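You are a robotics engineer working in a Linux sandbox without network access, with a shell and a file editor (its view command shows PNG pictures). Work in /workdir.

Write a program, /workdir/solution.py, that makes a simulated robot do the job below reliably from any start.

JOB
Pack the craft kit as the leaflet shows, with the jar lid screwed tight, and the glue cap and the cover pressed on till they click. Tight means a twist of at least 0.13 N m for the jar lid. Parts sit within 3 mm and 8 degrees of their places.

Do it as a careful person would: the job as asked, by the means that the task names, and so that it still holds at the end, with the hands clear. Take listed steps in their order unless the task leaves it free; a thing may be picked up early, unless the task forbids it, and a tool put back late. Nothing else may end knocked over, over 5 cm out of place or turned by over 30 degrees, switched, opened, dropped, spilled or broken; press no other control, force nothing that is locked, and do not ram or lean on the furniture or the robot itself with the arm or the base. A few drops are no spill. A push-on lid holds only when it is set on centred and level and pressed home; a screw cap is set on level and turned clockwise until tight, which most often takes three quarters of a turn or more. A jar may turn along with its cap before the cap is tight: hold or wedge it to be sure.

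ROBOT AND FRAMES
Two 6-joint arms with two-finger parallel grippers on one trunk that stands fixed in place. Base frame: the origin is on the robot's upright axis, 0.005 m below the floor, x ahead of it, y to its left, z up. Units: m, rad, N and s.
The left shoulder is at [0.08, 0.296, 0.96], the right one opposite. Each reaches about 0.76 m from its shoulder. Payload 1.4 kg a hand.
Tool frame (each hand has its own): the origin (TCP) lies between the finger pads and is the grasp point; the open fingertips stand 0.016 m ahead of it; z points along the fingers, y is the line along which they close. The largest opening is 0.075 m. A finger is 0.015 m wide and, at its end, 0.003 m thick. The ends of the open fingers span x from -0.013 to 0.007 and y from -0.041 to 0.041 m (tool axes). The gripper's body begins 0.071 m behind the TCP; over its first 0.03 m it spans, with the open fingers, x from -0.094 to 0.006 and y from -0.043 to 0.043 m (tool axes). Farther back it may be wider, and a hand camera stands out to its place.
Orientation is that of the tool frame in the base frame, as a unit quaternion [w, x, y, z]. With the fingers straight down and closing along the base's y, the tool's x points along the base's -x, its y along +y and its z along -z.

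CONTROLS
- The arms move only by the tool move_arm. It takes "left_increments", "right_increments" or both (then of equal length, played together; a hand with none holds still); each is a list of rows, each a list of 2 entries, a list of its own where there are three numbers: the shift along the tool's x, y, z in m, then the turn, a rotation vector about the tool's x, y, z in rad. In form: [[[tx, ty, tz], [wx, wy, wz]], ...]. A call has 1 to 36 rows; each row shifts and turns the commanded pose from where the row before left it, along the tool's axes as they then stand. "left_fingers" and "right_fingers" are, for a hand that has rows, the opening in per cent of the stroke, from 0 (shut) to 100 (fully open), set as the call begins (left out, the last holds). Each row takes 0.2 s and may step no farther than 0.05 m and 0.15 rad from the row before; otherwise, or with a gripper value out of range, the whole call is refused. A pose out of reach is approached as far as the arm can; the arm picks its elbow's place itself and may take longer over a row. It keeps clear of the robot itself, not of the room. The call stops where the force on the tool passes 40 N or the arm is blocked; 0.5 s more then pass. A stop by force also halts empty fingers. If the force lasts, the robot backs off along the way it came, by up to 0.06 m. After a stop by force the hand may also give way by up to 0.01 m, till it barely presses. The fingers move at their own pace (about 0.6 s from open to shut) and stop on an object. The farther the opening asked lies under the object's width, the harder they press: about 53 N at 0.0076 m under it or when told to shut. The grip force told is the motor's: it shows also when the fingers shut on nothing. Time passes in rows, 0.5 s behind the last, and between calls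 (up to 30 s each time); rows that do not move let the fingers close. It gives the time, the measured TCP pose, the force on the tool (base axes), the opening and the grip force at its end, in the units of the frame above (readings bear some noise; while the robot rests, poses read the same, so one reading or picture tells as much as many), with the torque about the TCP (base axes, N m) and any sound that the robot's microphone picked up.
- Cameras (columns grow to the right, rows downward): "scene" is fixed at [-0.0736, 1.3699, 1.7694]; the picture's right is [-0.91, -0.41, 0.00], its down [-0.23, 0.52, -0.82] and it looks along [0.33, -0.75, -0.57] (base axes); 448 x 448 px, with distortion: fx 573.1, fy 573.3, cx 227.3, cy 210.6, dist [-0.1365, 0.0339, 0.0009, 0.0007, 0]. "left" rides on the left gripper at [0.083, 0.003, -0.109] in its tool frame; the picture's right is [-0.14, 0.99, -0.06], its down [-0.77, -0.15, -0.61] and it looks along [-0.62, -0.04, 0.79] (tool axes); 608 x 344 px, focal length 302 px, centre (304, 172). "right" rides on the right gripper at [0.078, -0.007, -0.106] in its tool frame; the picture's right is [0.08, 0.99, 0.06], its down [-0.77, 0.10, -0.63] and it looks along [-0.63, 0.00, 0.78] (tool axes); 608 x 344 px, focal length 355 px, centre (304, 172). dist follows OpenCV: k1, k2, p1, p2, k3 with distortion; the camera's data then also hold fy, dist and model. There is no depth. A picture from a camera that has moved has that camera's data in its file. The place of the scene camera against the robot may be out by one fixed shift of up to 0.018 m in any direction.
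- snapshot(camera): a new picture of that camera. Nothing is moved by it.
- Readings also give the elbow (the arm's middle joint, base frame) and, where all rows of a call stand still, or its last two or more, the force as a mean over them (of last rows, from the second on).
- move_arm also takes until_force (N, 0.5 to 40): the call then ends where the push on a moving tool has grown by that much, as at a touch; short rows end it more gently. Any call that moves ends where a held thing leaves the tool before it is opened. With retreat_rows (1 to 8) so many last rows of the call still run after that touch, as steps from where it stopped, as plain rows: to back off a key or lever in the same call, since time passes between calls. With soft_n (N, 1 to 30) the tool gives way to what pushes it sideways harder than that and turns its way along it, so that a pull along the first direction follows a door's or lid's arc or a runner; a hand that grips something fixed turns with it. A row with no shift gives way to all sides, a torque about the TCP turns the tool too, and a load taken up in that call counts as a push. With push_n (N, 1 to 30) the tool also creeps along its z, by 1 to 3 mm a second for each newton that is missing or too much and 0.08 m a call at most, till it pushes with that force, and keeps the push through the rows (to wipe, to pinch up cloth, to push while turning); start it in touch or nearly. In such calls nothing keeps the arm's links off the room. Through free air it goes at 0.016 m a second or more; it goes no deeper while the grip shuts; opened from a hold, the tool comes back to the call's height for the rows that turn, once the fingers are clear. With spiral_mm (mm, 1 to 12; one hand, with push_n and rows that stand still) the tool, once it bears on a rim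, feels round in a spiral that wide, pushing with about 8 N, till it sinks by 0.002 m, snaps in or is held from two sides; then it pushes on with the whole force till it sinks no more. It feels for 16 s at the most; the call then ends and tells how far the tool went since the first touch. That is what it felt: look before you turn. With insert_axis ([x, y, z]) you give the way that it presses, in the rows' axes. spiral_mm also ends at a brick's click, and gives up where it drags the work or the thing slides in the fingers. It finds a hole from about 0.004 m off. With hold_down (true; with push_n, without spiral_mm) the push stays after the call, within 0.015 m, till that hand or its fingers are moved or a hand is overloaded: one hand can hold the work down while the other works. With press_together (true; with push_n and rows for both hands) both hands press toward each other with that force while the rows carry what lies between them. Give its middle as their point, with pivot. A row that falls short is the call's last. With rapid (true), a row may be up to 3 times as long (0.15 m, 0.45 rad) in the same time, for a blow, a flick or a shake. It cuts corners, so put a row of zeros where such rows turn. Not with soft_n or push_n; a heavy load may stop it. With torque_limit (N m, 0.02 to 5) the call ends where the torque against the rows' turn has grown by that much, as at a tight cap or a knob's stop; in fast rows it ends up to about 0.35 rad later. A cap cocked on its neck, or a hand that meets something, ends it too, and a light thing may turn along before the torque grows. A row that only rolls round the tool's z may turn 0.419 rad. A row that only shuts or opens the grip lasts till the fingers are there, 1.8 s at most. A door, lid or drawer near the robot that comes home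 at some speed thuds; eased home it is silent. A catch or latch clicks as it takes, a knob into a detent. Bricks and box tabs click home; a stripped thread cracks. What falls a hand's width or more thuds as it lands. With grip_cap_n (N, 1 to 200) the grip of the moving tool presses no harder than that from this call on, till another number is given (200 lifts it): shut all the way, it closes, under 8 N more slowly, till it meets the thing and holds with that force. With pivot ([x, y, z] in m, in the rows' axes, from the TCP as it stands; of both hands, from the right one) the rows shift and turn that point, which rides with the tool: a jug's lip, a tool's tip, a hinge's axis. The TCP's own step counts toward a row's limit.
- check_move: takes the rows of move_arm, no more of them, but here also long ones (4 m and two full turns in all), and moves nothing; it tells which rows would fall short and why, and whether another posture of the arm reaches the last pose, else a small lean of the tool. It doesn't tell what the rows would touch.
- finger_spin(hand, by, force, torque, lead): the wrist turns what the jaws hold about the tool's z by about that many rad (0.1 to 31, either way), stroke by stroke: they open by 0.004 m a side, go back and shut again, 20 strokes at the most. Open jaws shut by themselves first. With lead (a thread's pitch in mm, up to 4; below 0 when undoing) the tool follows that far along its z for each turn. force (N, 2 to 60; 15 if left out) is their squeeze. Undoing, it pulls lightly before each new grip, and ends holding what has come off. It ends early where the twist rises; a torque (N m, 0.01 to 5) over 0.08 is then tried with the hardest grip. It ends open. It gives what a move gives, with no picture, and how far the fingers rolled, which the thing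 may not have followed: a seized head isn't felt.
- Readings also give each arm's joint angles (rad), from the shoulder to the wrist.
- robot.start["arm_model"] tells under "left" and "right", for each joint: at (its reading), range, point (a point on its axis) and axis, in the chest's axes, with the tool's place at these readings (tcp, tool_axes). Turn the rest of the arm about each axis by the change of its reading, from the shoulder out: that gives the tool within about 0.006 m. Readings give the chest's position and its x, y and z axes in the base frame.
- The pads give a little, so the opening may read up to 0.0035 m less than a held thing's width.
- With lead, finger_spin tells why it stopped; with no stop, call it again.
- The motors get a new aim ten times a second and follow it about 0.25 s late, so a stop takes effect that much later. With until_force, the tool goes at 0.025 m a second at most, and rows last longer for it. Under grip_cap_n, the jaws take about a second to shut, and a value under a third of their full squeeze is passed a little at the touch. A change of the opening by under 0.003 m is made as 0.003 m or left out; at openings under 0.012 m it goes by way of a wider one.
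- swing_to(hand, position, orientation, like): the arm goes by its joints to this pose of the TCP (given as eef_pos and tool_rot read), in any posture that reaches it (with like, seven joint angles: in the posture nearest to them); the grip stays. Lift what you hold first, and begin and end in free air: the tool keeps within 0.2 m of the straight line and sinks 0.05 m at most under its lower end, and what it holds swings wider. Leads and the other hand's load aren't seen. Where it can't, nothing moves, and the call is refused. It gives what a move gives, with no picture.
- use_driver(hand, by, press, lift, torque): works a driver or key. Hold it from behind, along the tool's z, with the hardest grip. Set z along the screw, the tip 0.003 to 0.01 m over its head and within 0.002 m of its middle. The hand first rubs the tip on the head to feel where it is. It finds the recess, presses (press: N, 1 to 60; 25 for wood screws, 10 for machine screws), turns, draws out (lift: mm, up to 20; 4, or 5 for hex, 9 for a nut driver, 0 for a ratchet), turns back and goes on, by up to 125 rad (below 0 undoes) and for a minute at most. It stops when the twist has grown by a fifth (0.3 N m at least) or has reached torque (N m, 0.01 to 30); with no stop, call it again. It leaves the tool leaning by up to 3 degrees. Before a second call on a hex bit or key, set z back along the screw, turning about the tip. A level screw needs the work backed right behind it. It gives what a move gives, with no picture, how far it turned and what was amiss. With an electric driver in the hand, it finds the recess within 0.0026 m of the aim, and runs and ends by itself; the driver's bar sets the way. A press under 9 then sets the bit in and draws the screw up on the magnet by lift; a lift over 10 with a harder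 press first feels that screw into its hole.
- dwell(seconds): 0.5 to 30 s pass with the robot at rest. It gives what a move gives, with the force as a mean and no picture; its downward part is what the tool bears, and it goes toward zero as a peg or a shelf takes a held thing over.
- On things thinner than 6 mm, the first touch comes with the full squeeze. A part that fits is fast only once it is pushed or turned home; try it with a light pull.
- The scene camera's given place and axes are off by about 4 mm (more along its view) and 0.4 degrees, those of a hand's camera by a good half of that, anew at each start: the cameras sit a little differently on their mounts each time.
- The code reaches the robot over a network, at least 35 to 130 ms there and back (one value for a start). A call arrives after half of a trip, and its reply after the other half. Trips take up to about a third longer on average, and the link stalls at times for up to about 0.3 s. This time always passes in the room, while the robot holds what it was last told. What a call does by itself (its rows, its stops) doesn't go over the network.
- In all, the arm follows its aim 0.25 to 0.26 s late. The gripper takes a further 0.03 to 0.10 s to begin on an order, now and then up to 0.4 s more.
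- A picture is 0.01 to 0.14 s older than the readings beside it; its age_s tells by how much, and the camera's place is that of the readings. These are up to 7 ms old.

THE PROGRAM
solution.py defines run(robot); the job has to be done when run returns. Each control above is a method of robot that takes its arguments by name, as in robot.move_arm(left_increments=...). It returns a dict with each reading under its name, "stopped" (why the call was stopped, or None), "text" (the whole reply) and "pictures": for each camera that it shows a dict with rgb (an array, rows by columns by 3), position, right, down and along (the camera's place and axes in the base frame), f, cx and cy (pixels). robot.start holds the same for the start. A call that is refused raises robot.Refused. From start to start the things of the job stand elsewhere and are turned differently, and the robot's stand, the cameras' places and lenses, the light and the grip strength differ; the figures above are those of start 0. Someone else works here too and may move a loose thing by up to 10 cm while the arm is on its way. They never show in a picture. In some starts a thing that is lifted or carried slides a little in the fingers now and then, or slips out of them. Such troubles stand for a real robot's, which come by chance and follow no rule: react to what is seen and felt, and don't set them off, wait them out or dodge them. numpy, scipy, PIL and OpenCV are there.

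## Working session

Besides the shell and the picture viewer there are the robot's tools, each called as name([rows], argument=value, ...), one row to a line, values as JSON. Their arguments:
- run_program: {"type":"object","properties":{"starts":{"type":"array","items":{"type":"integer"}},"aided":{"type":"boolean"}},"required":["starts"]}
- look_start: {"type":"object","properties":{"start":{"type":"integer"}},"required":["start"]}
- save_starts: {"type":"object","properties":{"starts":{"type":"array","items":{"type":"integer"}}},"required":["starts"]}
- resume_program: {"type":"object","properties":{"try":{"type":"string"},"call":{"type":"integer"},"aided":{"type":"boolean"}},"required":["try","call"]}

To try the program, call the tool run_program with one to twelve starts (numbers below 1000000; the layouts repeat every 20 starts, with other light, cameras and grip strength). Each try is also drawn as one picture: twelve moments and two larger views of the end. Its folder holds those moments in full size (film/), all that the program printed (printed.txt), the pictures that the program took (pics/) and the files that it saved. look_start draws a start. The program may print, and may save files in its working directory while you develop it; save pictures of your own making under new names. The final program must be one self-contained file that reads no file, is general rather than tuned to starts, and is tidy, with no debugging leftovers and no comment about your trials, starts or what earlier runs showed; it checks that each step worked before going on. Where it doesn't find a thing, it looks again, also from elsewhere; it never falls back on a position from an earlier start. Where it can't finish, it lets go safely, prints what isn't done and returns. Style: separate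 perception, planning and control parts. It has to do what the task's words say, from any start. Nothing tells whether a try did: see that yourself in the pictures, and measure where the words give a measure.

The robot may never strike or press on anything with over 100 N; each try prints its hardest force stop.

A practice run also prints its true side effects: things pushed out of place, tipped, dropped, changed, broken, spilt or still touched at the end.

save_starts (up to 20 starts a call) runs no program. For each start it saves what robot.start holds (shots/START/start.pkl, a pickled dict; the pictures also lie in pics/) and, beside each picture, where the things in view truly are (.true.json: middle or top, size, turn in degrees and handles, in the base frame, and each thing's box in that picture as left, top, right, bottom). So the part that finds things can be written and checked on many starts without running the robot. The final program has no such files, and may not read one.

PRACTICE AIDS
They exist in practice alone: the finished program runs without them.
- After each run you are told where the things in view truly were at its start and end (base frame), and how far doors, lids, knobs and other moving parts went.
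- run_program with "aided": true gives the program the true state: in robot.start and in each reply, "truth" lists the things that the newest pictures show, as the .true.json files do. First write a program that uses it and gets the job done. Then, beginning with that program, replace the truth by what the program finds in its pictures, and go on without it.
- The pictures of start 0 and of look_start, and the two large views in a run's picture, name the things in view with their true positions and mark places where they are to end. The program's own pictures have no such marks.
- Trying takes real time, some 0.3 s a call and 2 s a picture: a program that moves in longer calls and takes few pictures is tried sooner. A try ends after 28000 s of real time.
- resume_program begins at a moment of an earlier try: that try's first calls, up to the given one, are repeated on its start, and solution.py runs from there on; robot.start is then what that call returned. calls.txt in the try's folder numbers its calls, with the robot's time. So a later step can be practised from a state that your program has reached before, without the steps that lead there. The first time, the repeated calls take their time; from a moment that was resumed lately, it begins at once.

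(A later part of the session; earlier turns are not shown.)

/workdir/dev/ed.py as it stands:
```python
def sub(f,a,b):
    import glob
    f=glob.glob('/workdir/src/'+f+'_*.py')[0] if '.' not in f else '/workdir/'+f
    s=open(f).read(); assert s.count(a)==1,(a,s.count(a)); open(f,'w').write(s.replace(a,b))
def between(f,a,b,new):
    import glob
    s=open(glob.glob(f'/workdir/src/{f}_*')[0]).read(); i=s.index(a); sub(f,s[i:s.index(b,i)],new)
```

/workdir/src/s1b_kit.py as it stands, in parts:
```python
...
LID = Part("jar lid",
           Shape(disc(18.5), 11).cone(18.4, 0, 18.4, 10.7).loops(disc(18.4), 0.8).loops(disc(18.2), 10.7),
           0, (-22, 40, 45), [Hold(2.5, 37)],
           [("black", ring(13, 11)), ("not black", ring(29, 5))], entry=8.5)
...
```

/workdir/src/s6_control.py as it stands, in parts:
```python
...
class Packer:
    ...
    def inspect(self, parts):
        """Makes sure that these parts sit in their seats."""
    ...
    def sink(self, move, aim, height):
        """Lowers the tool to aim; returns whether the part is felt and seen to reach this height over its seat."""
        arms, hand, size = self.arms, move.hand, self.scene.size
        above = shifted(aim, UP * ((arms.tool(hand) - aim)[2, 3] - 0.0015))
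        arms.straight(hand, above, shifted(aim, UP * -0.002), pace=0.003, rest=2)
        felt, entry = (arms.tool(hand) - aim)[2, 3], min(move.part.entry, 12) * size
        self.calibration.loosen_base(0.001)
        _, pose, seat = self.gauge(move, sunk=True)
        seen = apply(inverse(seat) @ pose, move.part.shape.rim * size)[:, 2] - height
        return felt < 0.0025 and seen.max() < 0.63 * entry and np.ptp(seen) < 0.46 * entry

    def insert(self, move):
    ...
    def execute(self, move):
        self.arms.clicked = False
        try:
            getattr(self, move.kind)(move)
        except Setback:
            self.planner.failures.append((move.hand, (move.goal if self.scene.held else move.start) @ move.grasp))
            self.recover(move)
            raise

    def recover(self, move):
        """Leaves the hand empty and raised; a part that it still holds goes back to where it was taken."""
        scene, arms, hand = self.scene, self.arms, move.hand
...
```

```bash
cd /workdir; dev/summ 053 | cut -c1-170 | head -70; cat dev/find_new.txt; grep -nE "^MOVE|FIND" runs/053_start231/log.txt | tail -22 | cut -c1-200
```

```text
== 053_start211 moves 21 gauges 51 sunk 13
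1610: DOUBT stamp False TRUE [-0.9  0.6] z[ 0. 27.] tilt0 yaw180.0
1703:END [] cpu106
== 053_start215 moves 23 gauges 55 sunk 14
133:SETBACK the glitter jar has moved 0
1351:END [] cpu96
== 053_start223 moves 22 gauges 46 sunk 13
307: DOUBT yellow chalk False TRUE [-30.5   0.6] z[ 0.5 14.5] tilt0 yaw0.0
1197: DOUBT yellow chalk False TRUE [ 1.7 -1.2] z[ 0.5 14.5] tilt0 yaw180.0
1289:END [] cpu99
== 053_start224 moves 20 gauges 55 sunk 13
1234: DOUBT glue cap False TRUE [ 0.  -1.8] z[ 0.4 19.4] tilt0 yaw-79.0
1298:END [] cpu95
== 053_start225 moves 21 gauges 51 sunk 13
1281:END [] cpu98
== 053_start226 moves 20 gauges 45 sunk 13
1153:END [] cpu98
== 053_start227 moves 26 gauges 49 sunk 13
268:SETBACK the spool has moved 0
1305:SETBACK the cover isn't where it was
1448:END [] cpu101
== 053_start228 moves 21 gauges 48 sunk 13
865:SETBACK the jar lid has moved
1094: DOUBT pink chalk False TRUE [-1.   0.1] z[ 0. 15.] tilt0 yaw0.0
1189:END [] cpu95
== 053_start229 moves 27 gauges 46 sunk 13
1828: DOUBT yellow chalk False TRUE [ 0.4 -0.6] z[ 0.2 14.2] tilt0 yaw180.0
1849: DOUBT jar lid False TRUE [ 0.8 -0.5] z[-0.1 10.9] tilt0 yaw204.0
1934:END [] cpu114
== 053_start230 moves 23 gauges 44 sunk 13
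1347:END [] cpu92
== 053_start231 moves 27 gauges 42 sunk 12
1094:SETBACK the glue cap has moved
1259:  !#427 move r n2 t619.1 [ 457.1 -129.2  805.5] F [ 2.5  0.9 -1. ] Mz 0.0 o 0.0467  heard: thud, thud
1265: DOUBT jar lid False TRUE [ 531.9 -845.7] z[-784.8 -773.8] tilt0 yaw182.0
1271: DOUBT jar lid False TRUE [ 531.9 -845.7] z[-784.8 -773.8] tilt0 yaw182.0
1277: DOUBT jar lid False TRUE [ 531.9 -845.7] z[-784.8 -773.8] tilt0 yaw182.0
1294:SETBACK the fingers missed the jar lid
1307:SETBACK the fingers missed the jar lid
1320:SETBACK the fingers missed the jar lid
1333:SETBACK the fingers missed the jar lid
1346:SETBACK the fingers missed the jar lid
1359:SETBACK the fingers missed the jar lid
1373:SETBACK the fingers missed the jar lid
1387:SETBACK the fingers missed the jar lid
1400:SETBACK the fingers missed the jar lid
1412:SETBACK the fingers missed the jar lid
1416:END ['jar lid', 'cover'] cpu101
== 053_start232 moves 22 gauges 49 sunk 13
489:SETBACK the spool has moved
1248:END [] cpu91
453:MOVE @194 pink chalk seat right lean7 w15 cost0.2 [ 330.7 -447.4] [ 386.3 -161.2] cpu64
568:MOVE @228 stamp seat right lean0 w30 cost0.0 [333.6  79.8] [ 367.2 -196.3] cpu67
692:MOVE @255 spool relay left lean0 w34 cost1.2 [503.1 219.7] [400.  25.] cpu71
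753:MOVE @273 spool seat right lean0 w34 cost0.0 [399.2  25.7] [ 448.4 -205.5] cpu74
839:MOVE @299 sticker roll seat right lean0 w42 cost0.1 [328.8 -13.6] [ 401.2 -242. ] cpu76
911:MOVE @319 glue bottle seat left lean21 w26 cost0.3 [492.5 121.8] [467.5 -83.7] cpu79
964:MOVE @339 glitter jar seat right lean0 w36 cost0.0 [ 515.3 -315.8] [ 457.9 -144.9] cpu81
1088:MOVE @361 glue cap relay left lean34 w17 cost2.0 [626.1 196.2] [350.  25.] cpu86
1093: FIND {'glue cap': [636.0, 262.0]}
1097:MOVE @366 glue cap relay left lean40 w17 cost6.4 [636.  262.4] [350.  25.] cpu88
1129:MOVE @383 glue cap seat right lean0 w17 cost0.0 [350.8  23.2] [467.8 -83.4] cpu89
1186:MOVE @407 jar lid seat right lean0 w37 cost0.0 [ 325.4 -348.5] [ 457.7 -144. ] cpu90
1285:MOVE @435 jar lid screw right lean0 w37 cost-2.0 [ 456.8 -144.1] [ 456.8 -144.1] cpu94
1297:MOVE @443 jar lid screw right lean0 w37 cost-2.0 [ 456.4 -144.1] [ 456.4 -144.1] cpu95
1310:MOVE @452 jar lid screw right lean0 w37 cost-1.8 [ 456.6 -144.4] [ 456.6 -144.4] cpu95
1323:MOVE @461 jar lid screw right lean0 w37 cost-1.5 [ 456.7 -144.6] [ 456.7 -144.6] cpu96
1336:MOVE @470 jar lid screw right lean0 w37 cost-1.3 [ 456.7 -144.5] [ 456.7 -144.5] cpu97
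1349:MOVE @479 jar lid screw right lean0 w37 cost-0.9 [ 456.7 -144.7] [ 456.7 -144.7] cpu97
1362:MOVE @488 jar lid screw right lean0 w37 cost-0.8 [ 456.6 -144.6] [ 456.6 -144.6] cpu98
1376:MOVE @496 jar lid screw right lean0 w37 cost-0.4 [ 456.6 -144.7] [ 456.6 -144.7] cpu99
1390:MOVE @504 jar lid screw right lean0 w37 cost-0.2 [ 456.6 -144.7] [ 456.6 -144.7] cpu99
1403:MOVE @513 jar lid screw right lean0 w37 cost-0.1 [ 456.5 -144.9] [ 456.5 -144.9] cpu100
```

```bash
cd /workdir; sed -n 1186,1296p runs/053_start231/log.txt | grep -vE "fit [0-9]+ (cover|base)" | cut -c1-190; cat dev/show.py
```

```text
MOVE @407 jar lid seat right lean0 w37 cost0.0 [ 325.4 -348.5] [ 457.7 -144. ] cpu90
  #408 move r n14 t596.9 [ 337.  -344.4  781. ] F [-0.5  0.1  1.7] Mz -0.04 o 0.0528  
  #409 pic 141
    fit 141 jar lid q0.67 c0.86 sh1.00 n119 [ 0.4 -1.4 -0.9  0.  -0.1  0. ]
  #410 move r n2 t598.2 [ 336.9 -343.8  768.6] F [ 0.4 -0.2  0.8] Mz -0.06 o 0.0528  
  #411 pic 142
    fit 142 jar lid q0.68 c0.69 sh1.00 n120 [-0.  -0.4 -0.5  0.  -0.1  0. ]
  #412 move r n8 t600.7 [ 336.5 -345.   752. ] F [-2.7  0.1  3.6] Mz 0.01 o 0.0528 {'until_force': 22} 
  #413 move r n3 t602.8 [ 337.2 -345.7  752.1] F [ 2.4 -0.3  3.2] Mz -0.02 o 0.0357 {'grip_cap_n': 25} 
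  #414 pic 143
    fit 143 jar lid q0.65 c0.38 sh0.61 n74 [ 0.  -0.   0.2  0.  -0.1  0. ]
    fit 143 jar lid q0.65 c0.38 sh0.61 n74 [ 0.   0.  -0.   0.  -0.1  0. ]
    fit 143 jar lid q0.65 c0.38 sh0.61 n74 [ 0.   0.  -0.1  0.  -0.1  0. ]
  #415 move r n8 t605.1 [ 336.9 -345.8  776.8] F [ 2.7 -1.2 -2.6] Mz 0.02 o 0.0357  
  #416 pic 144
    fit 144 jar lid q0.68 c0.45 sh0.61 n73 [ 0.   0.  -0.1  0.  -0.1  0. ]
    fit 144 jar lid q0.73 c0.45 sh0.62 n75 [ 0.9  0.6 -1.3  0.8 -1.9  0. ]
    fit 144 jar lid q0.73 c0.45 sh0.62 n75 [ 0.9  0.6 -1.3  0.8 -1.9  0. ]
    fit 144 jar lid q0.74 c0.45 sh0.64 n76 [-0.4  0.  -1.5 -3.1  7.4 -0. ]
    fit 144 jar lid q0.66 c0.45 sh0.58 n71 [-0.2 -0.4  2.2  2.1 -4.9  0. ]
    fit 144 jar lid q0.67 c0.62 sh0.69 n68 [ 1.4  0.6 -4.2  3.  -7.2  0. ]
    fit 144 jar lid q0.46 c0.39 sh0.66 n82 [  5.6   2.9 -11.2   3.5  -8.4   0. ]
    fit 144 jar lid q0.74 c0.45 sh0.62 n75 [ 1.   0.6  5.5  0.9 -2.1  0. ]
    fit 144 jar lid q0.74 c0.45 sh0.63 n76 [-0.3  0.1  5.3 -3.1  7.3 -0. ]
    fit 144 jar lid q0.65 c0.45 sh0.61 n74 [ 0.  -0.2  8.9  2.1 -5.1  0. ]
    fit 144 jar lid q0.66 c0.62 sh0.69 n68 [ 1.6  0.6  2.5  3.  -7.1  0. ]
    fit 144 jar lid q0.46 c0.38 sh0.70 n87 [ 6.   3.3 -5.2  3.5 -8.2  0. ]
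    fit 144 jar lid q0.74 c0.45 sh0.63 n76 [ 1.1  0.7 12.4  0.9 -2.2  0. ]
    fit 144 jar lid q0.45 c0.57 sh0.71 n80 [ 2.4  1.6  8.9  1.4 -3.4  0. ]
    fit 144 jar lid q0.47 c0.43 sh0.65 n81 [ 3.8  2.1  5.  -0.2  0.5 -0. ]
    fit 144 jar lid q0.66 c0.62 sh0.69 n68 [ 1.7  0.7  9.3  3.  -7.1  0. ]
    fit 144 jar lid q0.46 c0.39 sh0.71 n89 [ 7.   4.  -1.5  2.5 -6.   0. ]
    fit 144 jar lid q0.39 c0.62 sh0.79 n95 [ 3.3  2.   3.9  0.1 -0.1  0. ]
    fit 144 jar lid q0.34 c0.57 sh0.81 n95 [ 5.   1.8  3.1 -1.   2.4 -0. ]
    fit 144 jar lid q0.37 c0.65 sh0.82 n102 [ 2.4  1.4  2.7  0.5 -1.2  0. ]
    fit 144 jar lid q0.40 c0.59 sh0.77 n79 [ 6.2  3.   6.9  2.7 -6.5  0. ]
    fit 144 jar lid q0.38 c0.46 sh0.79 n99 [ 8.1  4.8  0.9  1.  -2.3  0. ]
    fit 144 jar lid q0.74 c0.45 sh0.62 n75 [-0.2 -0.1  0.2 -0.1  0.1 -0. ]
    fit 144 jar lid q0.68 c0.45 sh0.61 n73 [-1.  -0.6  1.3  0.  -0.1  0. ]
  #417 move r n15 t609.2 [ 460.4 -130.3  830.6] F [-4.2 -2.  -0.7] Mz 0.02 o 0.0357  
  #418 pic 145
    fit 145 jar lid q0.73 c0.49 sh0.62 n75 [ 0.4 -0.  -0.4 -0.   0.   0. ]
    fit 145 jar lid q0.76 c0.50 sh0.61 n73 [-0.4 -0.4  0.7 -0.7  1.8  0. ]
    dep 0.65
 gauge [ 2.2  0.2 30.3  0.3  0.3  0. ] TRUE [0.8 0.9] z[32.2 44.2] tilt2 yaw117.0
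  #419 move r n7 t611.4 [ 458.4 -130.4  811.5] F [1.2 0.3 2.3] Mz 0.04 o 0.0357 {'until_force': 22} 
  #420 pic 146
    fit 146 jar lid q0.71 c0.56 sh0.62 n74 [-0.2 -0.1  0.3 -0.   0.1  0. ]
    fit 146 jar lid q0.77 c0.55 sh0.61 n73 [-1.2 -0.5  1.6 -0.9  2.3 -0. ]
    dep 0.55
 gauge [-0.3 -0.9 11.7  0.1  0.1  0. ] TRUE [ 2. -1.] z[13.2 25.2] tilt2 yaw117.0
  #421 move r n2 t612.7 [ 458.4 -130.4  811.5] F [0.3 0.1 1.4] Mz 0.04 o 0.0357 {'until_force': 22} 
  #422 move r n2 t613.6 [ 459.4 -129.5  811.5] F [-5.6 -2.3 -0.4] Mz 0.02 o 0.0357 {'until_force': 22} 
  #423 pic 147
    fit 147 jar lid q0.73 c0.58 sh0.62 n74 [-0.  -0.   0.1 -0.   0.  -0. ]
    fit 147 jar lid q0.77 c0.54 sh0.61 n73 [-1.  -0.5  1.5 -0.9  2.4 -0. ]
    dep 0.62
 gauge [ 0.8 -0.  11.8  0.1  0.   0. ] TRUE [ 0.9 -0.1] z[13.2 25.2] tilt2 yaw117.0
  #424 move r n8 t616.1 [ 458.1 -128.9  805.5] F [0.3 0.2 9.2] Mz 0.01 o 0.0357  
  #425 pic 148
    fit 148 jar lid q0.74 c0.61 sh0.62 n74 [-0.   0.   0.2 -0.   0.1 -0. ]
    fit 148 jar lid q0.78 c0.60 sh0.61 n73 [-0.9 -0.4  1.3 -0.7  1.9 -0. ]
    dep 0.55
 gaugeS [-0.6  0.6  6.9 -0.   0.1 -0. ] TRUE [ 0.  -1.2] z[ 8.2 20.2] tilt2 yaw117.0
  #426 move r n5 t618.0 [ 458.1 -129.4  806.6] F [-0.5 -0.6  3.4] Mz 0.02 o 0.0357  
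  !#427 move r n2 t619.1 [ 457.1 -129.2  805.5] F [ 2.5  0.9 -1. ] Mz 0.0 o 0.0467  heard: thud, thud
  #428 move r n7 t621.1 [ 457.6 -128.4  827.7] F [ 0.6 -1.1 -2. ] Mz 0.04 o 0.0467  
  #429 pic 149
    fit 149 jar lid q0.50 c0.10 sh1.00 n118 [-0.3 -0.2 -8.1  2.6 -3.5  0. ]
    fit 149 jar lid q0.37 c0.11 sh1.00 n118 [-0.7 -0.3 -0.1  0.  -0.   0. ]
 DOUBT jar lid False TRUE [ 531.9 -845.7] z[-784.8 -773.8] tilt0 yaw182.0
  #430 move r n8 t623.8 [ 384.8 -140.9  931.1] F [3.3 1.3 1.1] Mz 0.01 o 0.0057  
  #431 pic 150
    fit 150 jar lid q0.61 c0.04 sh0.86 n103 [-0.8 -0.3 -9.9  0.3 -2.5 -0. ]
    fit 150 jar lid q0.44 c0.07 sh0.82 n100 [-0.6 -0.3 -0.   0.   0.  -0. ]
 DOUBT jar lid False TRUE [ 531.9 -845.7] z[-784.8 -773.8] tilt0 yaw182.0
  #432 move r n15 t628.0 [ 380.1 -119.4  927.8] F [ 0.9  0.  -1.4] Mz 0.03 o 0.0034  
  #433 pic 151
    fit 151 jar lid q0.58 c0.04 sh1.00 n120 [-0.5  0.3 -8.3 -2.4 -3.  -0. ]
    fit 151 jar lid q0.48 c0.04 sh1.00 n121 [-0.7  0.4 -0.1 -0.  -0.  -0. ]
 DOUBT jar lid False TRUE [ 531.9 -845.7] z[-784.8 -773.8] tilt0 yaw182.0
  #434 move r n21 t633.2 [ 399.  -176.4  928.8] F [1.4 0.1 0.6] Mz -0.04 o 0.0034  
  #435 pic 152
    fit 152 jar lid q0.61 c0.05 sh0.60 n73 [-0.2  0.7 -3.2  4.  -1.9  0. ]
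    fit 152 jar lid q0.49 c0.06 sh0.59 n73 [-1.7 -0.7 -0.1  0.  -0.  -0. ]
 seated jar lid True TRUE [ 531.9 -845.7] z[-784.8 -773.8] tilt0 yaw182.0
 DONE jar lid TRUE [ 531.9 -845.7] z[-784.8 -773.8] tilt0 yaw182.0
MOVE @435 jar lid screw right lean0 w37 cost-2.0 [ 456.8 -144.1] [ 456.8 -144.1] cpu94
  #436 move r n10 t636.2 [ 463.5 -126.9  823. ] F [-0.6 -0.8 -0.3] Mz -0.03 o 0.0524  
  #437 pic 153
  #438 move r n2 t637.5 [ 462.1 -127.8  814.5] F [-0.5 -0.9  1.1] Mz -0.01 o 0.0524  
  #439 pic 154
  #440 move r n7 t639.8 [ 463.7 -126.9  800.7] F [-3.5 -2.1  0.5] Mz -0.01 o 0.0524 {'until_force': 22} 
  #441 move r n3 t642.4 [ 464.3 -127.2  800.4] F [-0.2 -0.6  0.8] Mz -0.02 o 0.03 {'grip_cap_n': 25} 
SETBACK the fingers missed the jar lid
  #442 move r n2 t643.5 [ 464.3 -127.3  800.4] F [0.  1.1 0.1] Mz -0.01 o 0.0528  
  #443 move r n8 t645.7 [ 463.7 -127.6  840. ] F [-0.6  0.7 -1.8] Mz 0.02 o 0.0528  
# show.py run pic... : pictures with the fits drawn in
from models import *
import sys
d=glob.glob(f'/workdir/runs/{sys.argv[1]}*')[0]; F=[]; f=open(d+'/fits.pkl','rb'); N={p.name:p for p in PARTS+[BASE]}
try:
    while 1: F.append(pickle.load(f))
except EOFError: pass
ims=[]; ids=sys.argv[2:]; k=1.5 if len(ids) in(1,2,4) else 1
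for i in map(int,ids):
    s=pickle.load(open(f'{d}/v{abs(i):03d}.pkl','rb')); s['pic']['rgb']=cv2.imdecode(s['pic']['rgb'],1); v=View(s['pic'],s['st'],s['cam'])
    im=cv2.resize(s['pic']['rgb'][:,:,::-1],None,fx=k,fy=k,interpolation=cv2.INTER_CUBIC)
    for j,n,p,size in F:
        if j==i: draw(v,N[n].shape,size,v.camera@p,im,k,(0,0,255) if n=='base' else (255,0,0))
    im=im[::-1,::-1].copy(); cv2.putText(im,str(i),(4,16),0,.6,(0,0,255),2); ims.append(im)
c=len(ids) if len(ids)<3 else 2 if k>1 else 3
while len(ims)%c: ims.append(ims[0]*0)
cv2.imwrite('/workdir/v/a.png',np.vstack([np.hstack(ims[i:i+c]) for i in range(0,len(ims),c)]))
```

```bash
cd /workdir/dev; cat > t_.py <<'E'
import glob,re
for d in sorted(glob.glob('/workdir/runs/0[345]*')):
    try: L=open(d+'/log.txt').read().split('\n')
    except: continue
    on=False; last=''
    for i,l in enumerate(L):
        if l.startswith('MOVE'): on='jar lid seat' in l
        if ' move ' in l: last=l
        if on and 'gaugeS' in l and 'TRUE' in l:
            done=next((x for x in L[i:i+40] if 'seated jar lid' in x or 'DOUBT jar lid' in x),'')
            print(d[-12:].replace('start',''),re.sub(' +',' ',l[8:l.index(']')][:17]),re.sub(' +',' ',l[l.index('TRUE'):l.index('yaw')]),'Fz',re.findall(r'F \[.*?([-\d.]+) *\]',last)[0],'|',re.sub(' +',' ',done[done.find('TRUE')+4:done.find('yaw')]))
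E
python t_.py; python show.py 053_start231 147 -148 -149 -150
```

```text
031_149 [-0.6 0.4 3.7 - TRUE [-0.1 -0.5] z[ 2.9 14.9] tilt0  Fz 2.1 |  [-0.1 -0.5] z[ 3.9 13.9] tilt0 
031_151 [ 1. 0.2 5.6 - TRUE [ 0.7 -0.5] z[ 6.2 18.2] tilt2  Fz 1.7 |  [ 0.7 -0.5] z[ 4.2 15.2] tilt0 
031_152 [-0.2 -0.6 4.5 - TRUE [0.7 0.3] z[ 3.8 14.8] tilt0  Fz 5.5 |  [0.4 1.3] z[ 4.8 14.8] tilt0 
031_153 [-0.6 0.2 3.9  TRUE [-0.2 -0.1] z[ 3.2 14.2] tilt0  Fz 6.1 |  [-0.2 -0.1] z[ 3.2 14.2] tilt0 
031_154 [ 0. 0.3 3.8  TRUE [0.3 0.6] z[ 3.8 14.8] tilt0  Fz 6.7 |  [ 0.2 -0.4] z[ 3.8 14.8] tilt0 
031_155 [-0.5 0.6 4.9  TRUE [-0.7 -0.6] z[ 4.3 15.3] tilt0  Fz 3.6 |  [-0.7 -0.6] z[ 5.3 15.3] tilt0 
031_156 [ 0.2 0.1 5.2  TRUE [0. 0.3] z[ 4.6 15.6] tilt0  Fz 5.9 |  [0. 0.3] z[ 4.6 15.6] tilt0 
031_157 [0.7 0.1 4.5 0.2  TRUE [-0.2 0.2] z[ 4.5 15.5] tilt0  Fz 0.5 |  [-0.2 0.2] z[ 4.5 14.5] tilt0 
031_158 [-0.4 -0. 3.8  TRUE [ 0.4 -0.6] z[ 3.9 14.9] tilt0  Fz 5.6 |  [ 0.4 -0.6] z[ 3.9 14.9] tilt0 
031_159 [-0.3 0.4 4. - TRUE [0.7 0.3] z[ 2.7 13.7] tilt1  Fz 3. |  [0.7 0.3] z[ 2.7 13.7] tilt0 
039_160 [ 0.1 0.1 3.8 - TRUE [-0.5 -0.4] z[ 4.3 15.3] tilt0  Fz 0.9 |  [-0.5 -0.4] z[ 3.3 14.3] tilt0 
040_161 [-0.3 -0.2 3.7 - TRUE [-0.6 -0.4] z[ 3.4 14.4] tilt0  Fz 4.2 |  [ 0.4 -0.3] z[ 3.4 14.4] tilt0 
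040_162 [ 0.3 0.1 5.6 - TRUE [-0.3 -0.9] z[ 5.1 16.1] tilt1  Fz 1.9 |  [-0.3 -0.9] z[ 4.1 14.1] tilt0 
040_163 [-0.1 -0.1 4.2  TRUE [0.2 0.6] z[ 3.3 14.3] tilt0  Fz 2.7 |  [0.2 0.6] z[ 3.3 14.3] tilt0 
040_164 [ 0.2 0.5 3. - TRUE [1.1 0.2] z[ 3.4 14.4] tilt0  Fz 0.7 |  [1.1 0.2] z[ 3.4 14.4] tilt0 
040_165 [ 0.1 0.6 4.5  TRUE [-0.6 -1. ] z[ 3.9 14.9] tilt0  Fz 4.6 |  [-0.6 -1. ] z[ 3.9 14.9] tilt0 
040_166 [0.2 0.2 3.8 0.  TRUE [1.4 0.6] z[ 4.2 14.2] tilt0  Fz 2.1 |  [1.4 0.6] z[ 4.2 14.2] tilt0 
040_167 [ 0.8 0.3 5.  TRUE [0.5 0.2] z[ 6.1 17.1] tilt0  Fz 1.6 |  [0.5 0.2] z[ 5.1 16.1] tilt0 
040_168 [ 0.1 0.2 4.8 - TRUE [0.6 0. ] z[ 5.2 16.2] tilt1  Fz 1.4 |  [0.6 0. ] z[ 4.2 15.2] tilt0 
040_170 [-3.4 -0.5 7.8  TRUE [ 0.4 -0.6] z[ 3.5 16.5] tilt3  Fz 2.2 |  [0.2 0.4] z[ 4.5 14.5] tilt0 
040_174 [-0.2 0.9 4.5 - TRUE [-0.7 0.1] z[ 3.8 14.8] tilt1  Fz 5.9 |  [0.5 0.7] z[ 3.8 14.8] tilt0 
040_178 [-1.2 0.5 4.6  TRUE [ 1.1 -0.2] z[ 3.9 14.9] tilt0  Fz 8.4 |  [ 1.1 -0.2] z[ 3.9 14.9] tilt0 
040_180 [ 0.6 -0.8 6.2  TRUE [-0.1 0.2] z[ 5.3 18.3] tilt3  Fz 5.8 |  [-0.1 0.2] z[ 3.3 14.3] tilt0 
042_169 [-0.7 1.2 4.1 - TRUE [ 0.5 -0.2] z[ 2.9 14.9] tilt0  Fz 5.3 |  [ 0.5 -0.2] z[ 3.9 13.9] tilt0 
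042_171 [ 0.4 -0.2 4.4  TRUE [0.1 0.5] z[ 5.2 16.2] tilt0  Fz 2. |  [0.1 0.5] z[ 4.2 15.2] tilt0 
042_172 [ 0.4 -0.3 3.4 - TRUE [ 0.7 -0.6] z[ 4.8 14.8] tilt1  Fz 0.5 |  [ 0.7 -0.6] z[ 4.8 14.8] tilt0 
042_173 [ 0.4 -0.3 4.2  TRUE [ 0.8 -1.8] z[ 5.2 15.2] tilt0  Fz 0.2 |  [ 0. -0.6] z[ 3.2 14.2] tilt0 
042_175 [-0. 0. 4.7 - TRUE [0.4 0.5] z[ 4.3 15.3] tilt0  Fz 2.8 |  [0.4 0.5] z[ 5.3 15.3] tilt0 
042_176 [-0.1 -0.1 4.6  TRUE [-0.2 1.1] z[ 4.6 15.6] tilt0  Fz 2.5 |  [-0.2 1.1] z[ 4.6 15.6] tilt0 
042_177 [-0.1 0.5 4.3  TRUE [0.8 0.1] z[ 3.5 14.5] tilt0  Fz 3.7 |  [-0.2 0.2] z[ 4.5 14.5] tilt0 
042_179 [-0.8 1.1 4.4  TRUE [-1.2 -0.7] z[ 2.7 14.7] tilt2  Fz 1.5 |  [ 0. -0.1] z[ 2.7 13.7] tilt0 
042_181 [-0.2 -0.5 4.2 - TRUE [1. 0.] z[ 3.4 14.4] tilt1  Fz 4.5 |  [0. 0.1] z[ 3.4 14.4] tilt0 
042_187 [ 0. 0.6 5.3  TRUE [0.2 0.6] z[ 5.1 17.1] tilt1  Fz 1.2 |  [1.2 0.5] z[ 5.1 15.1] tilt0 
042_198 [-0.2 0. 4.6  TRUE [ 0.4 -0.6] z[ 3.9 14.9] tilt0  Fz 4.7 |  [ 0.4 -0.6] z[ 3.9 14.9] tilt0 
042_200 [-0.4 -0.4 3.5  TRUE [0.9 0.1] z[ 3.3 14.3] tilt0  Fz 0.6 |  [-0.1 0.2] z[ 3.3 14.3] tilt0 
044_202 [ 1. -0.1 7.7  TRUE [-0.1 -0.2] z[ 7.1 18.1] tilt180  Fz 9. |  [-0.1 -0.2] z[ 7.1 18.1] tilt180 
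044_202 [ 0. -0.6 8.9 - TRUE [ 0.9 -0.1] z[ 7.1 20.1] tilt176  Fz 8.5 | 
044_202 [-1.3 -1.7 8.9 - TRUE [ 2. -0.9] z[ 6.1 20.1] tilt176  Fz 7.6 | 
044_202 [ 1.8 -1.6 8.7 - TRUE [1.7 2. ] z[ 6.1 20.1] tilt176  Fz 8.3 | 
044_202 [-2. -0.3 8.9 - TRUE [ 1.1 -2. ] z[ 6.1 20.1] tilt176  Fz 7.1 | 
044_202 [ 0.2 0.4 7.2 - TRUE [ 0. -1.2] z[ 7.1 18.1] tilt179  Fz 6.8 |  [ 0.1 -2.2] z[ 7.1 18.1] tilt180 
044_202 [-0.1 0.7 3.6  TRUE [-1.1 -0.3] z[44.1 57.1] tilt176  Fz 1.8 |  [ 8.2 112.3] z[-42.9 -32.9] tilt0 
044_202 [-0.9 -0.8 2.1 - TRUE [ 0. -1.2] z[ 1.1 12.1] tilt0  Fz 0.8 |  [-0.2 0.8] z[-34.9 -16.9] tilt9 
044_205 [-0.6 -0.3 4.4  TRUE [ 1. -0.9] z[ 3.9 14.9] tilt0  Fz 3.5 |  [1.2 0.1] z[ 3.9 14.9] tilt0 
046_207 [-0.5 0.1 4.7 - TRUE [-0.2 -1.2] z[ 4.1 16.1] tilt0  Fz 6.8 |  [-0.2 -0.2] z[ 5.1 15.1] tilt0 
046_212 [-0.7 -0.3 4.9  TRUE [0.4 0.4] z[ 3.8 14.8] tilt1  Fz 5. |  [ 0.7 -0.6] z[ 4.8 14.8] tilt0 
046_213 [-0.6 -0. 4.8 - TRUE [ 0.3 -1. ] z[ 4.2 15.2] tilt0  Fz -0.5 |  [ 0.3 -1. ] z[ 3.2 14.2] tilt0 
046_214 [ 0.2 0.5 4.2 - TRUE [ 1.1 -0.2] z[ 3.8 14.8] tilt0  Fz 3.7 |  [ 1.1 -0.2] z[ 3.8 14.8] tilt0 
046_217 [ 0.4 0.3 4.1 - TRUE [-0. 1.2] z[ 3.5 15.5] tilt1  Fz 4.5 |  [-0.2 0.2] z[ 4.5 14.5] tilt0 
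046_218 [-0.2 -0.4 4.5 - TRUE [ 1.2 -1.2] z[ 3.9 14.9] tilt0  Fz 1.1 |  [ 1.2 -1.2] z[ 3.9 14.9] tilt0 
046_219 [-0.1 0.8 3.8 - TRUE [-0.3 0.6] z[ 2.7 13.7] tilt0  Fz 4. |  [-0.3 0.6] z[ 2.7 13.7] tilt0 
046_222 [ 0.3 0. 3.8 - TRUE [-0.4 0.1] z[ 3.1 14.1] tilt0  Fz 1.9 |  [-0.4 0.1] z[ 4.1 14.1] tilt0 
053_211 [-0. -0. 3.3  TRUE [ 1.2 -0.3] z[ 4.2 15.2] tilt0  Fz 1.4 |  [0.1 0.5] z[ 4.2 15.2] tilt0 
053_215 [ 0. -0.2 5.3 - TRUE [ 0.3 -0.7] z[ 4.3 16.3] tilt1  Fz 2.4 |  [ 1.3 -0.7] z[ 5.3 15.3] tilt0 
053_223 [-0.3 0.1 4.2 - TRUE [0.2 0.6] z[ 3.3 14.3] tilt0  Fz 4.6 |  [0.2 0.6] z[ 3.3 14.3] tilt0 
053_224 [-0.2 -0.7 3.6 - TRUE [-0.7 -1. ] z[ 3.4 14.4] tilt1  Fz 4.4 |  [ 0.3 -1.2] z[ 3.4 14.4] tilt0 
053_225 [ 0.1 -0.1 4.5 - TRUE [-1. -0.5] z[ 3.9 14.9] tilt0  Fz 3.8 |  [-1. -0.5] z[ 3.9 14.9] tilt0 
053_226 [0.1 0.5 3.8 0.  TRUE [0.4 0.2] z[ 3.2 14.2] tilt0  Fz 4.2 |  [0.4 0.2] z[ 4.2 14.2] tilt0 
053_227 [-0. 0. 4.5 - TRUE [ 0.8 -0.3] z[ 5.1 16.1] tilt0  Fz 0. |  [-0.2 -0.2] z[ 5.1 15.1] tilt0 
053_228 [-0.2 -1.4 6.1 - TRUE [-1. -0.8] z[ 5.2 16.2] tilt0  Fz 1.6 |  [-1. -0.8] z[ 4.2 15.2] tilt0 
053_229 [-0.1 -0.4 4.8 - TRUE [1.7 0.5] z[ 4.9 15.9] tilt0  Fz 0.3 |  [0.7 0.5] z[ 3.9 13.9] tilt0 
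053_230 [ 0.4 -0.4 4.9  TRUE [ 1.4 -0.3] z[ 3.5 14.5] tilt0  Fz 2.5 |  [ 1.4 -0.3] z[ 4.5 14.5] tilt0 
053_231 [-0.6 0.6 6.9 - TRUE [ 0. -1.2] z[ 8.2 20.2] tilt2  Fz 9.2 |  [ 531.9 -845.7] z[-784.8 -773.8] tilt0 
053_232 [ 1. -1.5 7.7 - TRUE [0.9 1.2] z[ 7.8 17.8] tilt0  Fz 5.8 |  [ 0. -0.8] z[ 4.8 14.8] tilt0 
```

View /workdir/v/a.png

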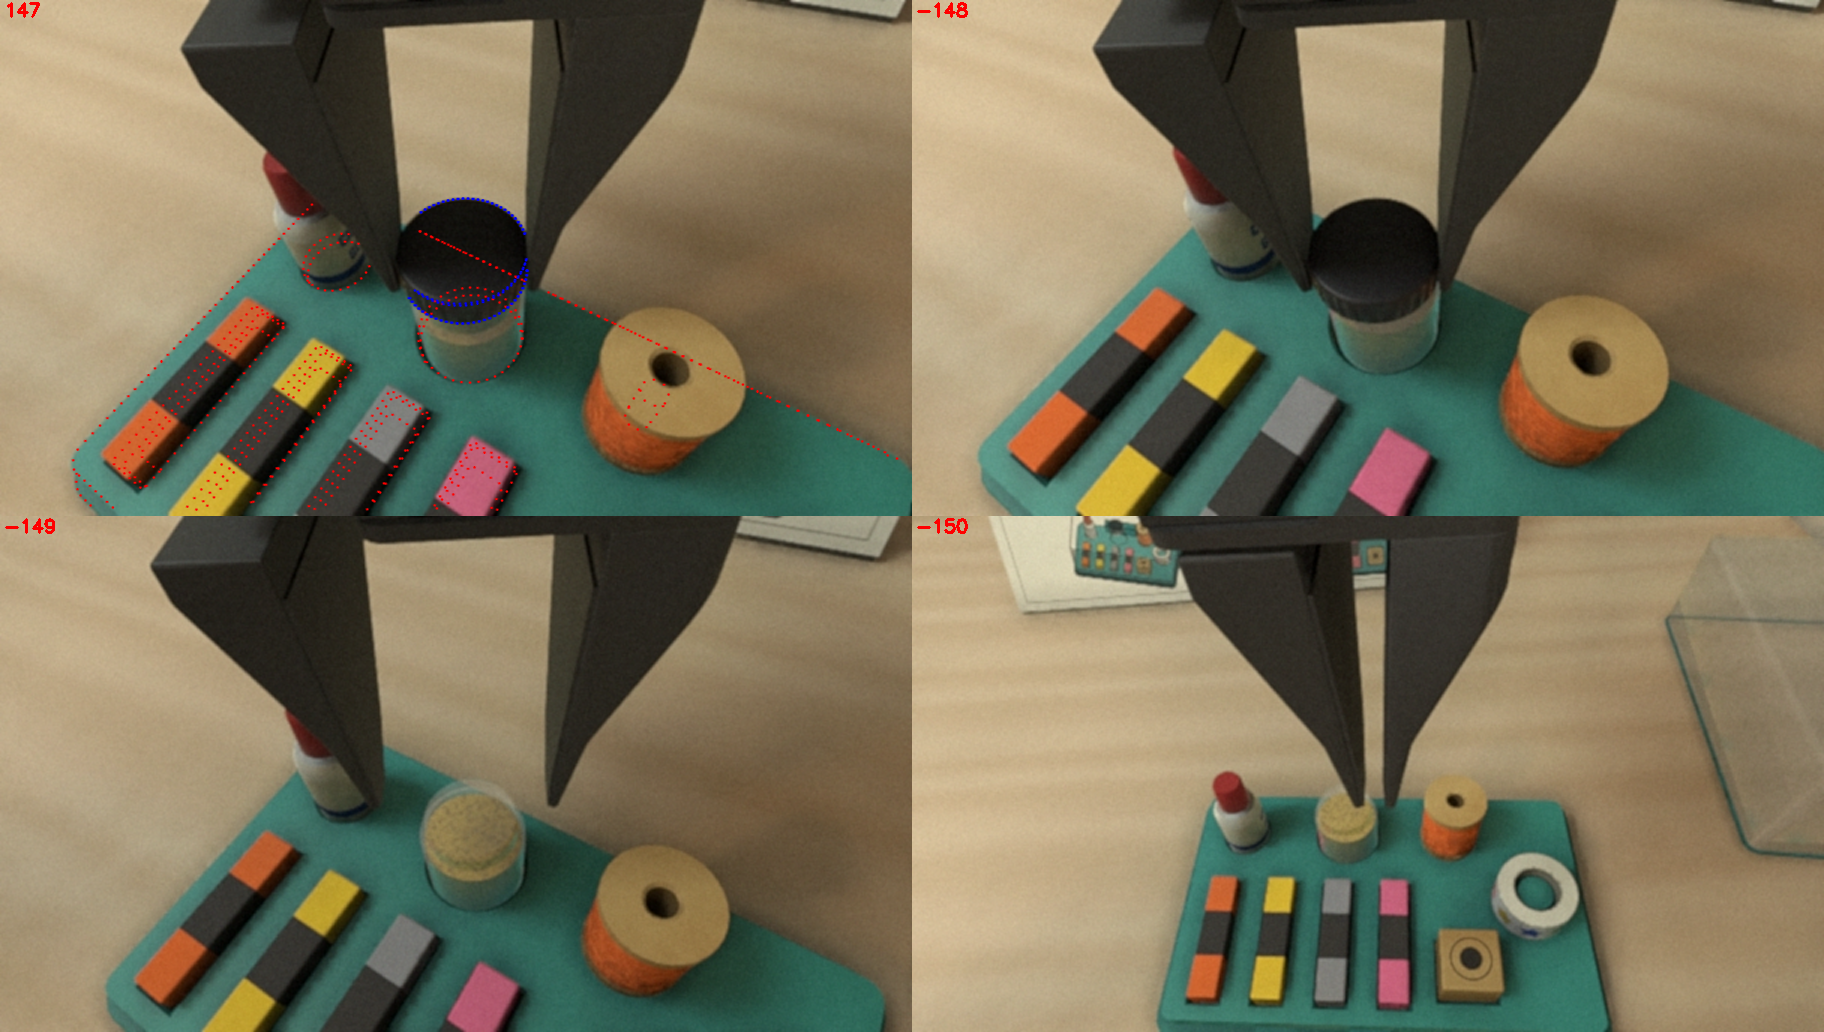

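```bash
cd /workdir/dev; ls t_seat*; cat t_seat.py; for f in t_seat?.py; do echo "--- $f"; cat $f; done; cat find_new.txt
```

```text
t_seat.py
t_seat2.py
# observe_seated on full and on empty seats
from data import *
import sys
np.set_printoptions(suppress=True,precision=2,linewidth=200)
R=collections.defaultdict(list)
for d in rundirs(*sys.argv[1:]):
    B={f[0]:f for f in fits(d) if f[1]=='base'}
    for i in list(B)[::3]:
        if raw(d,i)['state']['held']: continue
        v,sc=get(d,i); base=sc.observe_base(v)
        if base is None or COVER in sc.seated: continue
        for p in PARTS[:-1]:
            if p in CARRIER.values() and p in sc.seated and {BOTTLE:CAP,JAR:LID}[p] in sc.seated: continue
            if p in CARRIER and CARRIER[p] not in sc.seated: continue
            was=dict(sc.seated); r=sc.observe_seated(v,p,base); sc.seated=was
            if r is None: continue
            seat=base@frame(p.seat*sc.size); s=Sighting(v,p,sc.size,seat,IN_SEAT,sc.in_front(v,p,seat),12,group=sc.in_kit(p))
            R[p.name.split()[-1],p in was].append((r,s.quality,s.colours,s.score))
            f=Sighting(v,p,sc.size,seat,LEVEL_IN_SEAT,sc.in_front(v,p,seat),group=sc.in_kit(p))
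            if (p in was)!=r: print('%.2f %.2f'%(f.quality,f.score),d[-12:],i,p.name,p in was,r,np.array([s.quality,s.colours,s.share,s.count]),twist_between(seat,s.pose)*([1000]*3+[57]*3))
pickle.dump(R,open(f'/tmp/seat{sys.argv[1]}.pkl','wb'))
for k in sorted(R):
    r=np.array(R[k],float); print(k,len(r),'yes %.2f'%r[:,0].mean(),'q',np.percentile(r[:,1],[0,10,50,90,100]),'c',np.percentile(r[:,2],[0,10,50,90,100]),'s',np.percentile(r[:,3],[0,10,50,90,100]))
--- t_seat2.py
from data import *
import sys
R=[]
for d in rundirs(*sys.argv[1:]):
    B={f[0]:f for f in fits(d) if f[1]=='base'}
    for n,i in enumerate(B):
        st=raw(d,i)['state']
        if st['held']: continue
        v,sc=get(d,i)
        if COVER in sc.seated: continue
        if BOTTLE not in sc.seated and n%3: continue
        base=sc.observe_base(v)
        if base is None: continue
        for p in PARTS[:-1]:
            if p in CARRIER.values() and p in sc.seated and {BOTTLE:CAP,JAR:LID}[p] in sc.seated: continue
            if p in CARRIER and CARRIER[p] not in sc.seated: continue
            if n%3 and p not in (JAR,LID,CAP,BOTTLE): continue
            seat=base@frame(p.seat*sc.size); g=sc.in_kit(p); hb=sc.in_front(v,p,seat)
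            s=Sighting(v,p,sc.size,seat,IN_SEAT,hb,12,group=g)
            if s.share<0.4 or s.count<25: continue
            f=Sighting(v,p,sc.size,seat,LEVEL_IN_SEAT,hb,group=g)
            place, eye = f.pose[None, :3, 3], apply(inverse(f.pose), v.camera[:3, 3]) / sc.size
            turn = rot(UP * (0 if p.period else facing(v, place)[0] - yaw_of(f.pose)))
            nb = Group(g.members[1:])
            cs=[]
            for colour,points in p.patches+[('not teal',p.patches[0][1])]:
                pts=points[nb.shows(points@turn.T,eye)]@(f.pose[:3,:3]@turn).T
                cs.append(colour_score(v,[(colour,pts)],sc.size,place,np.zeros(1),f.mask)[0])
            R.append((d[-12:],i,p.name,p in sc.seated,s.quality,f.quality,s.share,s.count,twist_between(seat,s.pose),cs))
pickle.dump(R,open(f'/tmp/seatB{sys.argv[1]}.pkl','wb'))
```

```bash
cd /workdir/dev; cat > t_.py <<'E'
import glob,re,collections,numpy as np
np.set_printoptions(suppress=True,precision=1,linewidth=200)
R=collections.defaultdict(list)
for d in sorted(glob.glob('/workdir/runs/0[45]*')):
    try: L=open(d+'/log.txt').read().split('\n')
    except: continue
    for i,l in enumerate(L):
        if l.startswith('MOVE'): p=re.findall(r'(\w+) (?:seat|relay|slide|drag|screw)',l)[0]
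        if 'gaugeS' in l:
            z=np.array(l[l.index('[')+1:l.index(']')].split(),float)[2]; R[p+'1'*int(p=='spool' and z>12)].append(z)
for p in R: z=np.sort(R[p]); print(p,len(z),z[:2],np.median(z),z[-12:])
E
python t_.py; sleep 200; cat find_new.txt; ps aux | grep t_find | head -3
```

```text
chalk 214 [-2.9 -2.6] 0.6 [3.2 3.4 3.4 3.6 3.6 3.8 4.5 4.7 5.2 6.2 6.2 6.5]
stamp 51 [-0.9 -0.8] 0.4 [1.2 1.3 1.5 1.5 1.6 1.7 1.9 2.2 2.4 2.5 2.6 3.9]
spool1 51 [16.  16.4] 19.1 [20.3 20.4 20.4 21.  21.  21.  21.1 21.3 21.6 21.7 22.  22. ]
spool 51 [-0.8 -0.5] 0.3 [0.7 0.7 0.7 0.7 0.8 0.8 1.  1.  1.3 1.5 2.2 3.2]
roll 51 [-0.1 -0.1] 0.4 [0.6 0.7 0.7 0.7 0.8 0.9 1.  1.2 1.4 1.6 4.1 7.6]
bottle 50 [-0.3 -0.2] 0.35 [0.5 0.5 0.6 0.6 0.6 0.6 0.7 0.7 0.7 0.8 0.8 1. ]
jar 48 [-0.1  0.1] 0.7 [1.1 1.1 1.1 1.1 1.1 1.2 1.3 1.3 1.4 1.4 1.7 1.8]
cap 47 [-0.   0.4] 1.7 [2.  2.1 2.1 2.1 2.1 2.2 2.2 2.3 2.3 2.5 2.5 2.6]
lid 53 [2.1 3. ] 4.5 [5.6 6.1 6.2 6.9 7.2 7.7 7.7 7.8 8.7 8.9 8.9 8.9]
cover 44 [1.6 1.8] 2.5 [2.7 2.7 2.7 2.7 2.8 2.8 3.  3.1 3.1 3.2 3.7 4. ]
```

```bash
cd /workdir/dev; cat > e_.py <<'E'
from ed import *
sub('s6','''        return felt < 0.0025 and seen.max() < 0.63 * entry and np.ptp(seen) < 0.46 * entry
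''','''        on_the_rim = move.part is LID and seen.mean() > (entry - height) / 2
        return felt < 0.0025 and seen.max() < 0.63 * entry and np.ptp(seen) < 0.46 * entry and not on_the_rim
''')
sub('s6','''            self.recover(move)
            raise
''','''            self.recover(move)
            if move.part in self.scene.seated:
                self.inspect([move.part])
            raise
''')
E
python e_.py; sleep 150; cat find_new.txt; sed -n 255,283p ../src/s5_plan.py; cat ../src/s0_common.py | sed -n 1,168p | grep -nE "^(def|[A-Z_]+ ?[,=])"
```

```text
        seen = carried(np.linalg.inv(tools @ self.scene.calibration.mounts[hand]), points)
        share = (np.abs(seen[..., :2]) < FIELD_OF_VIEW * seen[..., 2:]).all(-1).mean(-1)
        return np.where(share > 0.05, 8 * np.maximum(0.2 - share, 0), np.inf)

    def options(self, hand, part, hold, pose, others, final=False):
        """For each grasp: its least cost over the part's like-looking turns, and the pose so turned."""
        grasps, leans = self.grasps(hold)
        variants = pose @ frames(0, turns(2, np.arange(0, 6.28, part.period or np.pi / 12)))
        tools = variants[None] @ grasps[:, None]
        shifts = [self.standoff(part, hold, tools), UP * (0.075 if part is COVER and final else 0.028)]
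        cost = self.effort(hand, tools, shifts, self.opening(hold) - 0.008 * final, part, pose, others,
                           reserve=0.3 if final else 0.15)
        if final:
            cost += self.blindness(hand, moved(tools, shifts[1]), pose @ frame(-part.seat * self.scene.size))
        most = {LID: 0, CAP: 0.25, COVER: 0.7}.get(part, 0.5) if final else np.inf
        lean_cost = np.where(np.abs(leans) > most, np.inf, (1.5 if final else 0.3) * leans**2 - np.minimum(leans, 0))
        lean_cost += 5 * np.maximum(leans - (0.5 if final else 0.86), 0)
        return cost.min(1) + lean_cost + hold.handicap * (1 if final else 0.25), variants[cost.argmin(1)]

    def _others(self, part, on_base=False):
        under = (BASE, CARRIER.get(part)) if on_base else ()
        return {other: pose for other, pose in self.scene.poses().items() if other is not part and other not in under}

    def table_of(self, part, pose, final=False, others=None):
        """The options of each hand and hold for the part at this pose; final means that the pose is its seat."""
        others = self._others(part, self.scene.on_base(pose)) if others is None else others
        holds = [BY_THE_ROLL] if part is BASE and ROLL in self.scene.seated else part.holds
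        return {(hand, hold): self.options(hand, part, hold, pose, others, final)
                for hand in HANDS for hold in holds if norm((pose[:3, 3] - ROOT[hand])[:2]) < 0.8}
21:MM = 0.001
22:UP = np.array([0.0, 0.0, 1.0])
23:HANDS = ("left", "right")
24:FULL_OPENING = 0.075
25:TIP = 0.016
28:def rot(vector):
32:def rotvec(matrix):
37:def frame(origin=(0, 0, 0), axes=np.eye(3)):
43:def upright(x, y, z, yaw=0.0):
47:def inverse(pose):
51:def apply(pose, points):
55:def shifted(pose, shift):
59:def nudged(pose, twist):
64:def twist_between(start, end):
68:def yaw_of(pose):
72:def level(pose):
76:def tilt_of(pose):
80:def wrap(angle, period=2 * np.pi):
84:def norm(vectors):
88:def unit(vectors):
92:def outline_distance(x, y, length, width, radius):
98:def tool_reading(readings, hand):
108:INWARD = {"left": -1, "right": 1}
109:ROOT = {hand: np.array([0.06, -0.3 * INWARD[hand], 0.96]) for hand in HANDS}
110:SHOULDER, UPPER_ARM, FOREARM, WRIST, HAND, TCP_OFFSET, ELBOW_ZERO = 0.02, 0.264, 0.2522, 0.0739, 0.1664, 0.044, 0.24
111:JOINT_LIMITS = np.array([[-1.6, -1.2, 0.12, -1.52, -1.45, -2.03], [1.6, 2.0, 2.7, 1.52, 1.45, 2.03]])
112:JOINT_STIFFNESS = np.array([250, 380, 300, 25, 20, 9])
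115:def turns(axis, angles):
125:def frames(origins, axes):
131:def forward(hand, joints):
142:def limited(joints, least_elbow=JOINT_LIMITS[0, 2]):
148:def give(hand, joints):
154:def backward(hand, poses):
```

```bash
cd /workdir/dev; sed -n 232,254p ../src/s5_plan.py; sed -n 1,20p ../src/s0_common.py; sed -n 66,80p ../src/s0_common.py; sleep 120; cat find_new.txt
```

```text
        if able.any():
            joints, slack = joints[able], slack[able]
            centres, radii = space.balls(hand, joints, opening)
            fingers, things = np.arange(len(radii)) < 2 * len(FINGER_BALLS), space.obstacles(others)
            body, sizes = centres[..., ~fingers, :], radii[~fingers]
            rooms = np.min([space.clearance(body, sizes, things),
                            space.clearance(centres[..., fingers, :], radii[fingers], things),
                            space.clearance(body, sizes, space.obstacles({part: pose})),
                            space.arm_clearance(hand, centres, radii),
                            (body[..., 2] - sizes).min(-1) - self.scene.calibration.table], 2)
            strain = np.maximum(0.2 - slack, 0).sum(1) + np.square(joints[:, 0, 4:]) @ [0.8, 0.05]
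            tight = 60 * np.maximum(0.008 - rooms.min(0), 0) + 80 * np.maximum(0.012 - rooms[0], 0)
            tight[rooms.min(0) <= 0] = np.inf
            veiled = space.clearance(carried(tools[able], LINE_OF_SIGHT), 0.004, things) < 0
            cost[able] = strain + tight + veiled + space.trespass(centres, radii).max(1)
        for failed_hand, tool in self.failures:
            alike = (norm((tools - tool)[..., :3, 3]) < 0.03) & (norm((tools - tool)[..., :3, 0]) < 0.45)
            cost += 0.6 * alike * (failed_hand == hand)
        return cost

    def blindness(self, hand, tools, base):
        """A cost for tool poses from which little of the base shows."""
        points = apply(base, spots(range(-110, 111, 20), range(-66, 67, 22), 17) * self.scene.size)
"""Packs the craft kit: the parts into the base, the glue cap and the jar lid on, the cover on.

Perception fits edge models of the parts to the hand cameras' pictures and calibrates the arms on the base.
Planning chooses the next move for the first part in the leaflet's order that isn't done.
Control carries that move out, checks it by sight, touch and sound, and backs out of it if it fails.
"""
import collections
import functools
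import itertools
import re
from typing import NamedTuple

import cv2
import numpy as np
from scipy.spatial import ConvexHull

# ======================================================================================
# Geometry
# ======================================================================================



def yaw_of(pose):
    return np.arctan2(pose[1, 0], pose[0, 0])


def level(pose):
    return upright(*pose[:3, 3], yaw_of(pose))


def tilt_of(pose):
    return np.arccos(np.clip(pose[2, 2], -1, 1))


def wrap(angle, period=2 * np.pi):
cpu 44.0
orange chalk  80 true [0.83 0.83 0.9  2.58] false [1.58 1.38 1.05] ratio [0.84 0.71 0.56] best [0.73 0.75 0.77] []
yellow chalk  80 true [0.61 0.69 0.8  2.39] false [ 0.1 -0.5 -1. ] ratio [0.21 0.09 0.07] best [0.7  0.73 0.74] []
grey chalk    80 true [-0.23  0.43  0.85  2.28] false [0.86 0.84 0.26] ratio [85.69  1.96  0.3 ] best [0.67 0.68 0.7 ] ['025_start110', '028_start113']
pink chalk    80 true [0.31 0.79 0.86 2.56] false [ 0.2   0.19 -1.  ] ratio [0.58 0.57 0.54] best [0.7  0.71 0.73] []
stamp         80 true [0.36 0.56 0.59 1.81] false [ 0.11 -0.01 -0.19] ratio [ 0.08  0.07 -0.01] best [0.57 0.6  0.63] ['025_start110']
spool         80 true [-0.    0.57  0.67  1.7 ] false [ 0.76 -0.42 -1.  ] ratio [75.58  0.56  0.49] best [0.59 0.61 0.65] ['025_start110']
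sticker roll  80 true [0.6  0.72 1.04 2.41] false [0.52 0.2  0.16] ratio [0.32 0.26 0.22] best [0.67 0.71 0.73] []
glue bottle   80 true [0.56 0.8  0.93 1.67] false [0.19 0.17 0.15] ratio [0.11 0.11 0.09] best [0.58 0.58 0.59] ['028_start113']
glitter jar   80 true [0.19 0.4  0.47 1.11] false [ 0.1   0.08 -0.02] ratio [0.4  0.22 0.08] best [0.45 0.48 0.5 ] []
glue cap      80 true [0.99 1.13 1.18 2.48] false [1.45 1.42 1.24] ratio [0.68 0.66 0.61] best [0.73 0.74 0.76] []
jar lid       80 true [0.32 0.48 0.57 2.37] false [0.85 0.76 0.69] ratio [0.96 0.82 0.59] best [0.6  0.69 0.72] []
cover         80 true [0.4  0.59 0.65 1.39] false [-1. -1. -1.] ratio [-0.42 -0.42 -0.46] best [0.68 0.7  0.71] []
```

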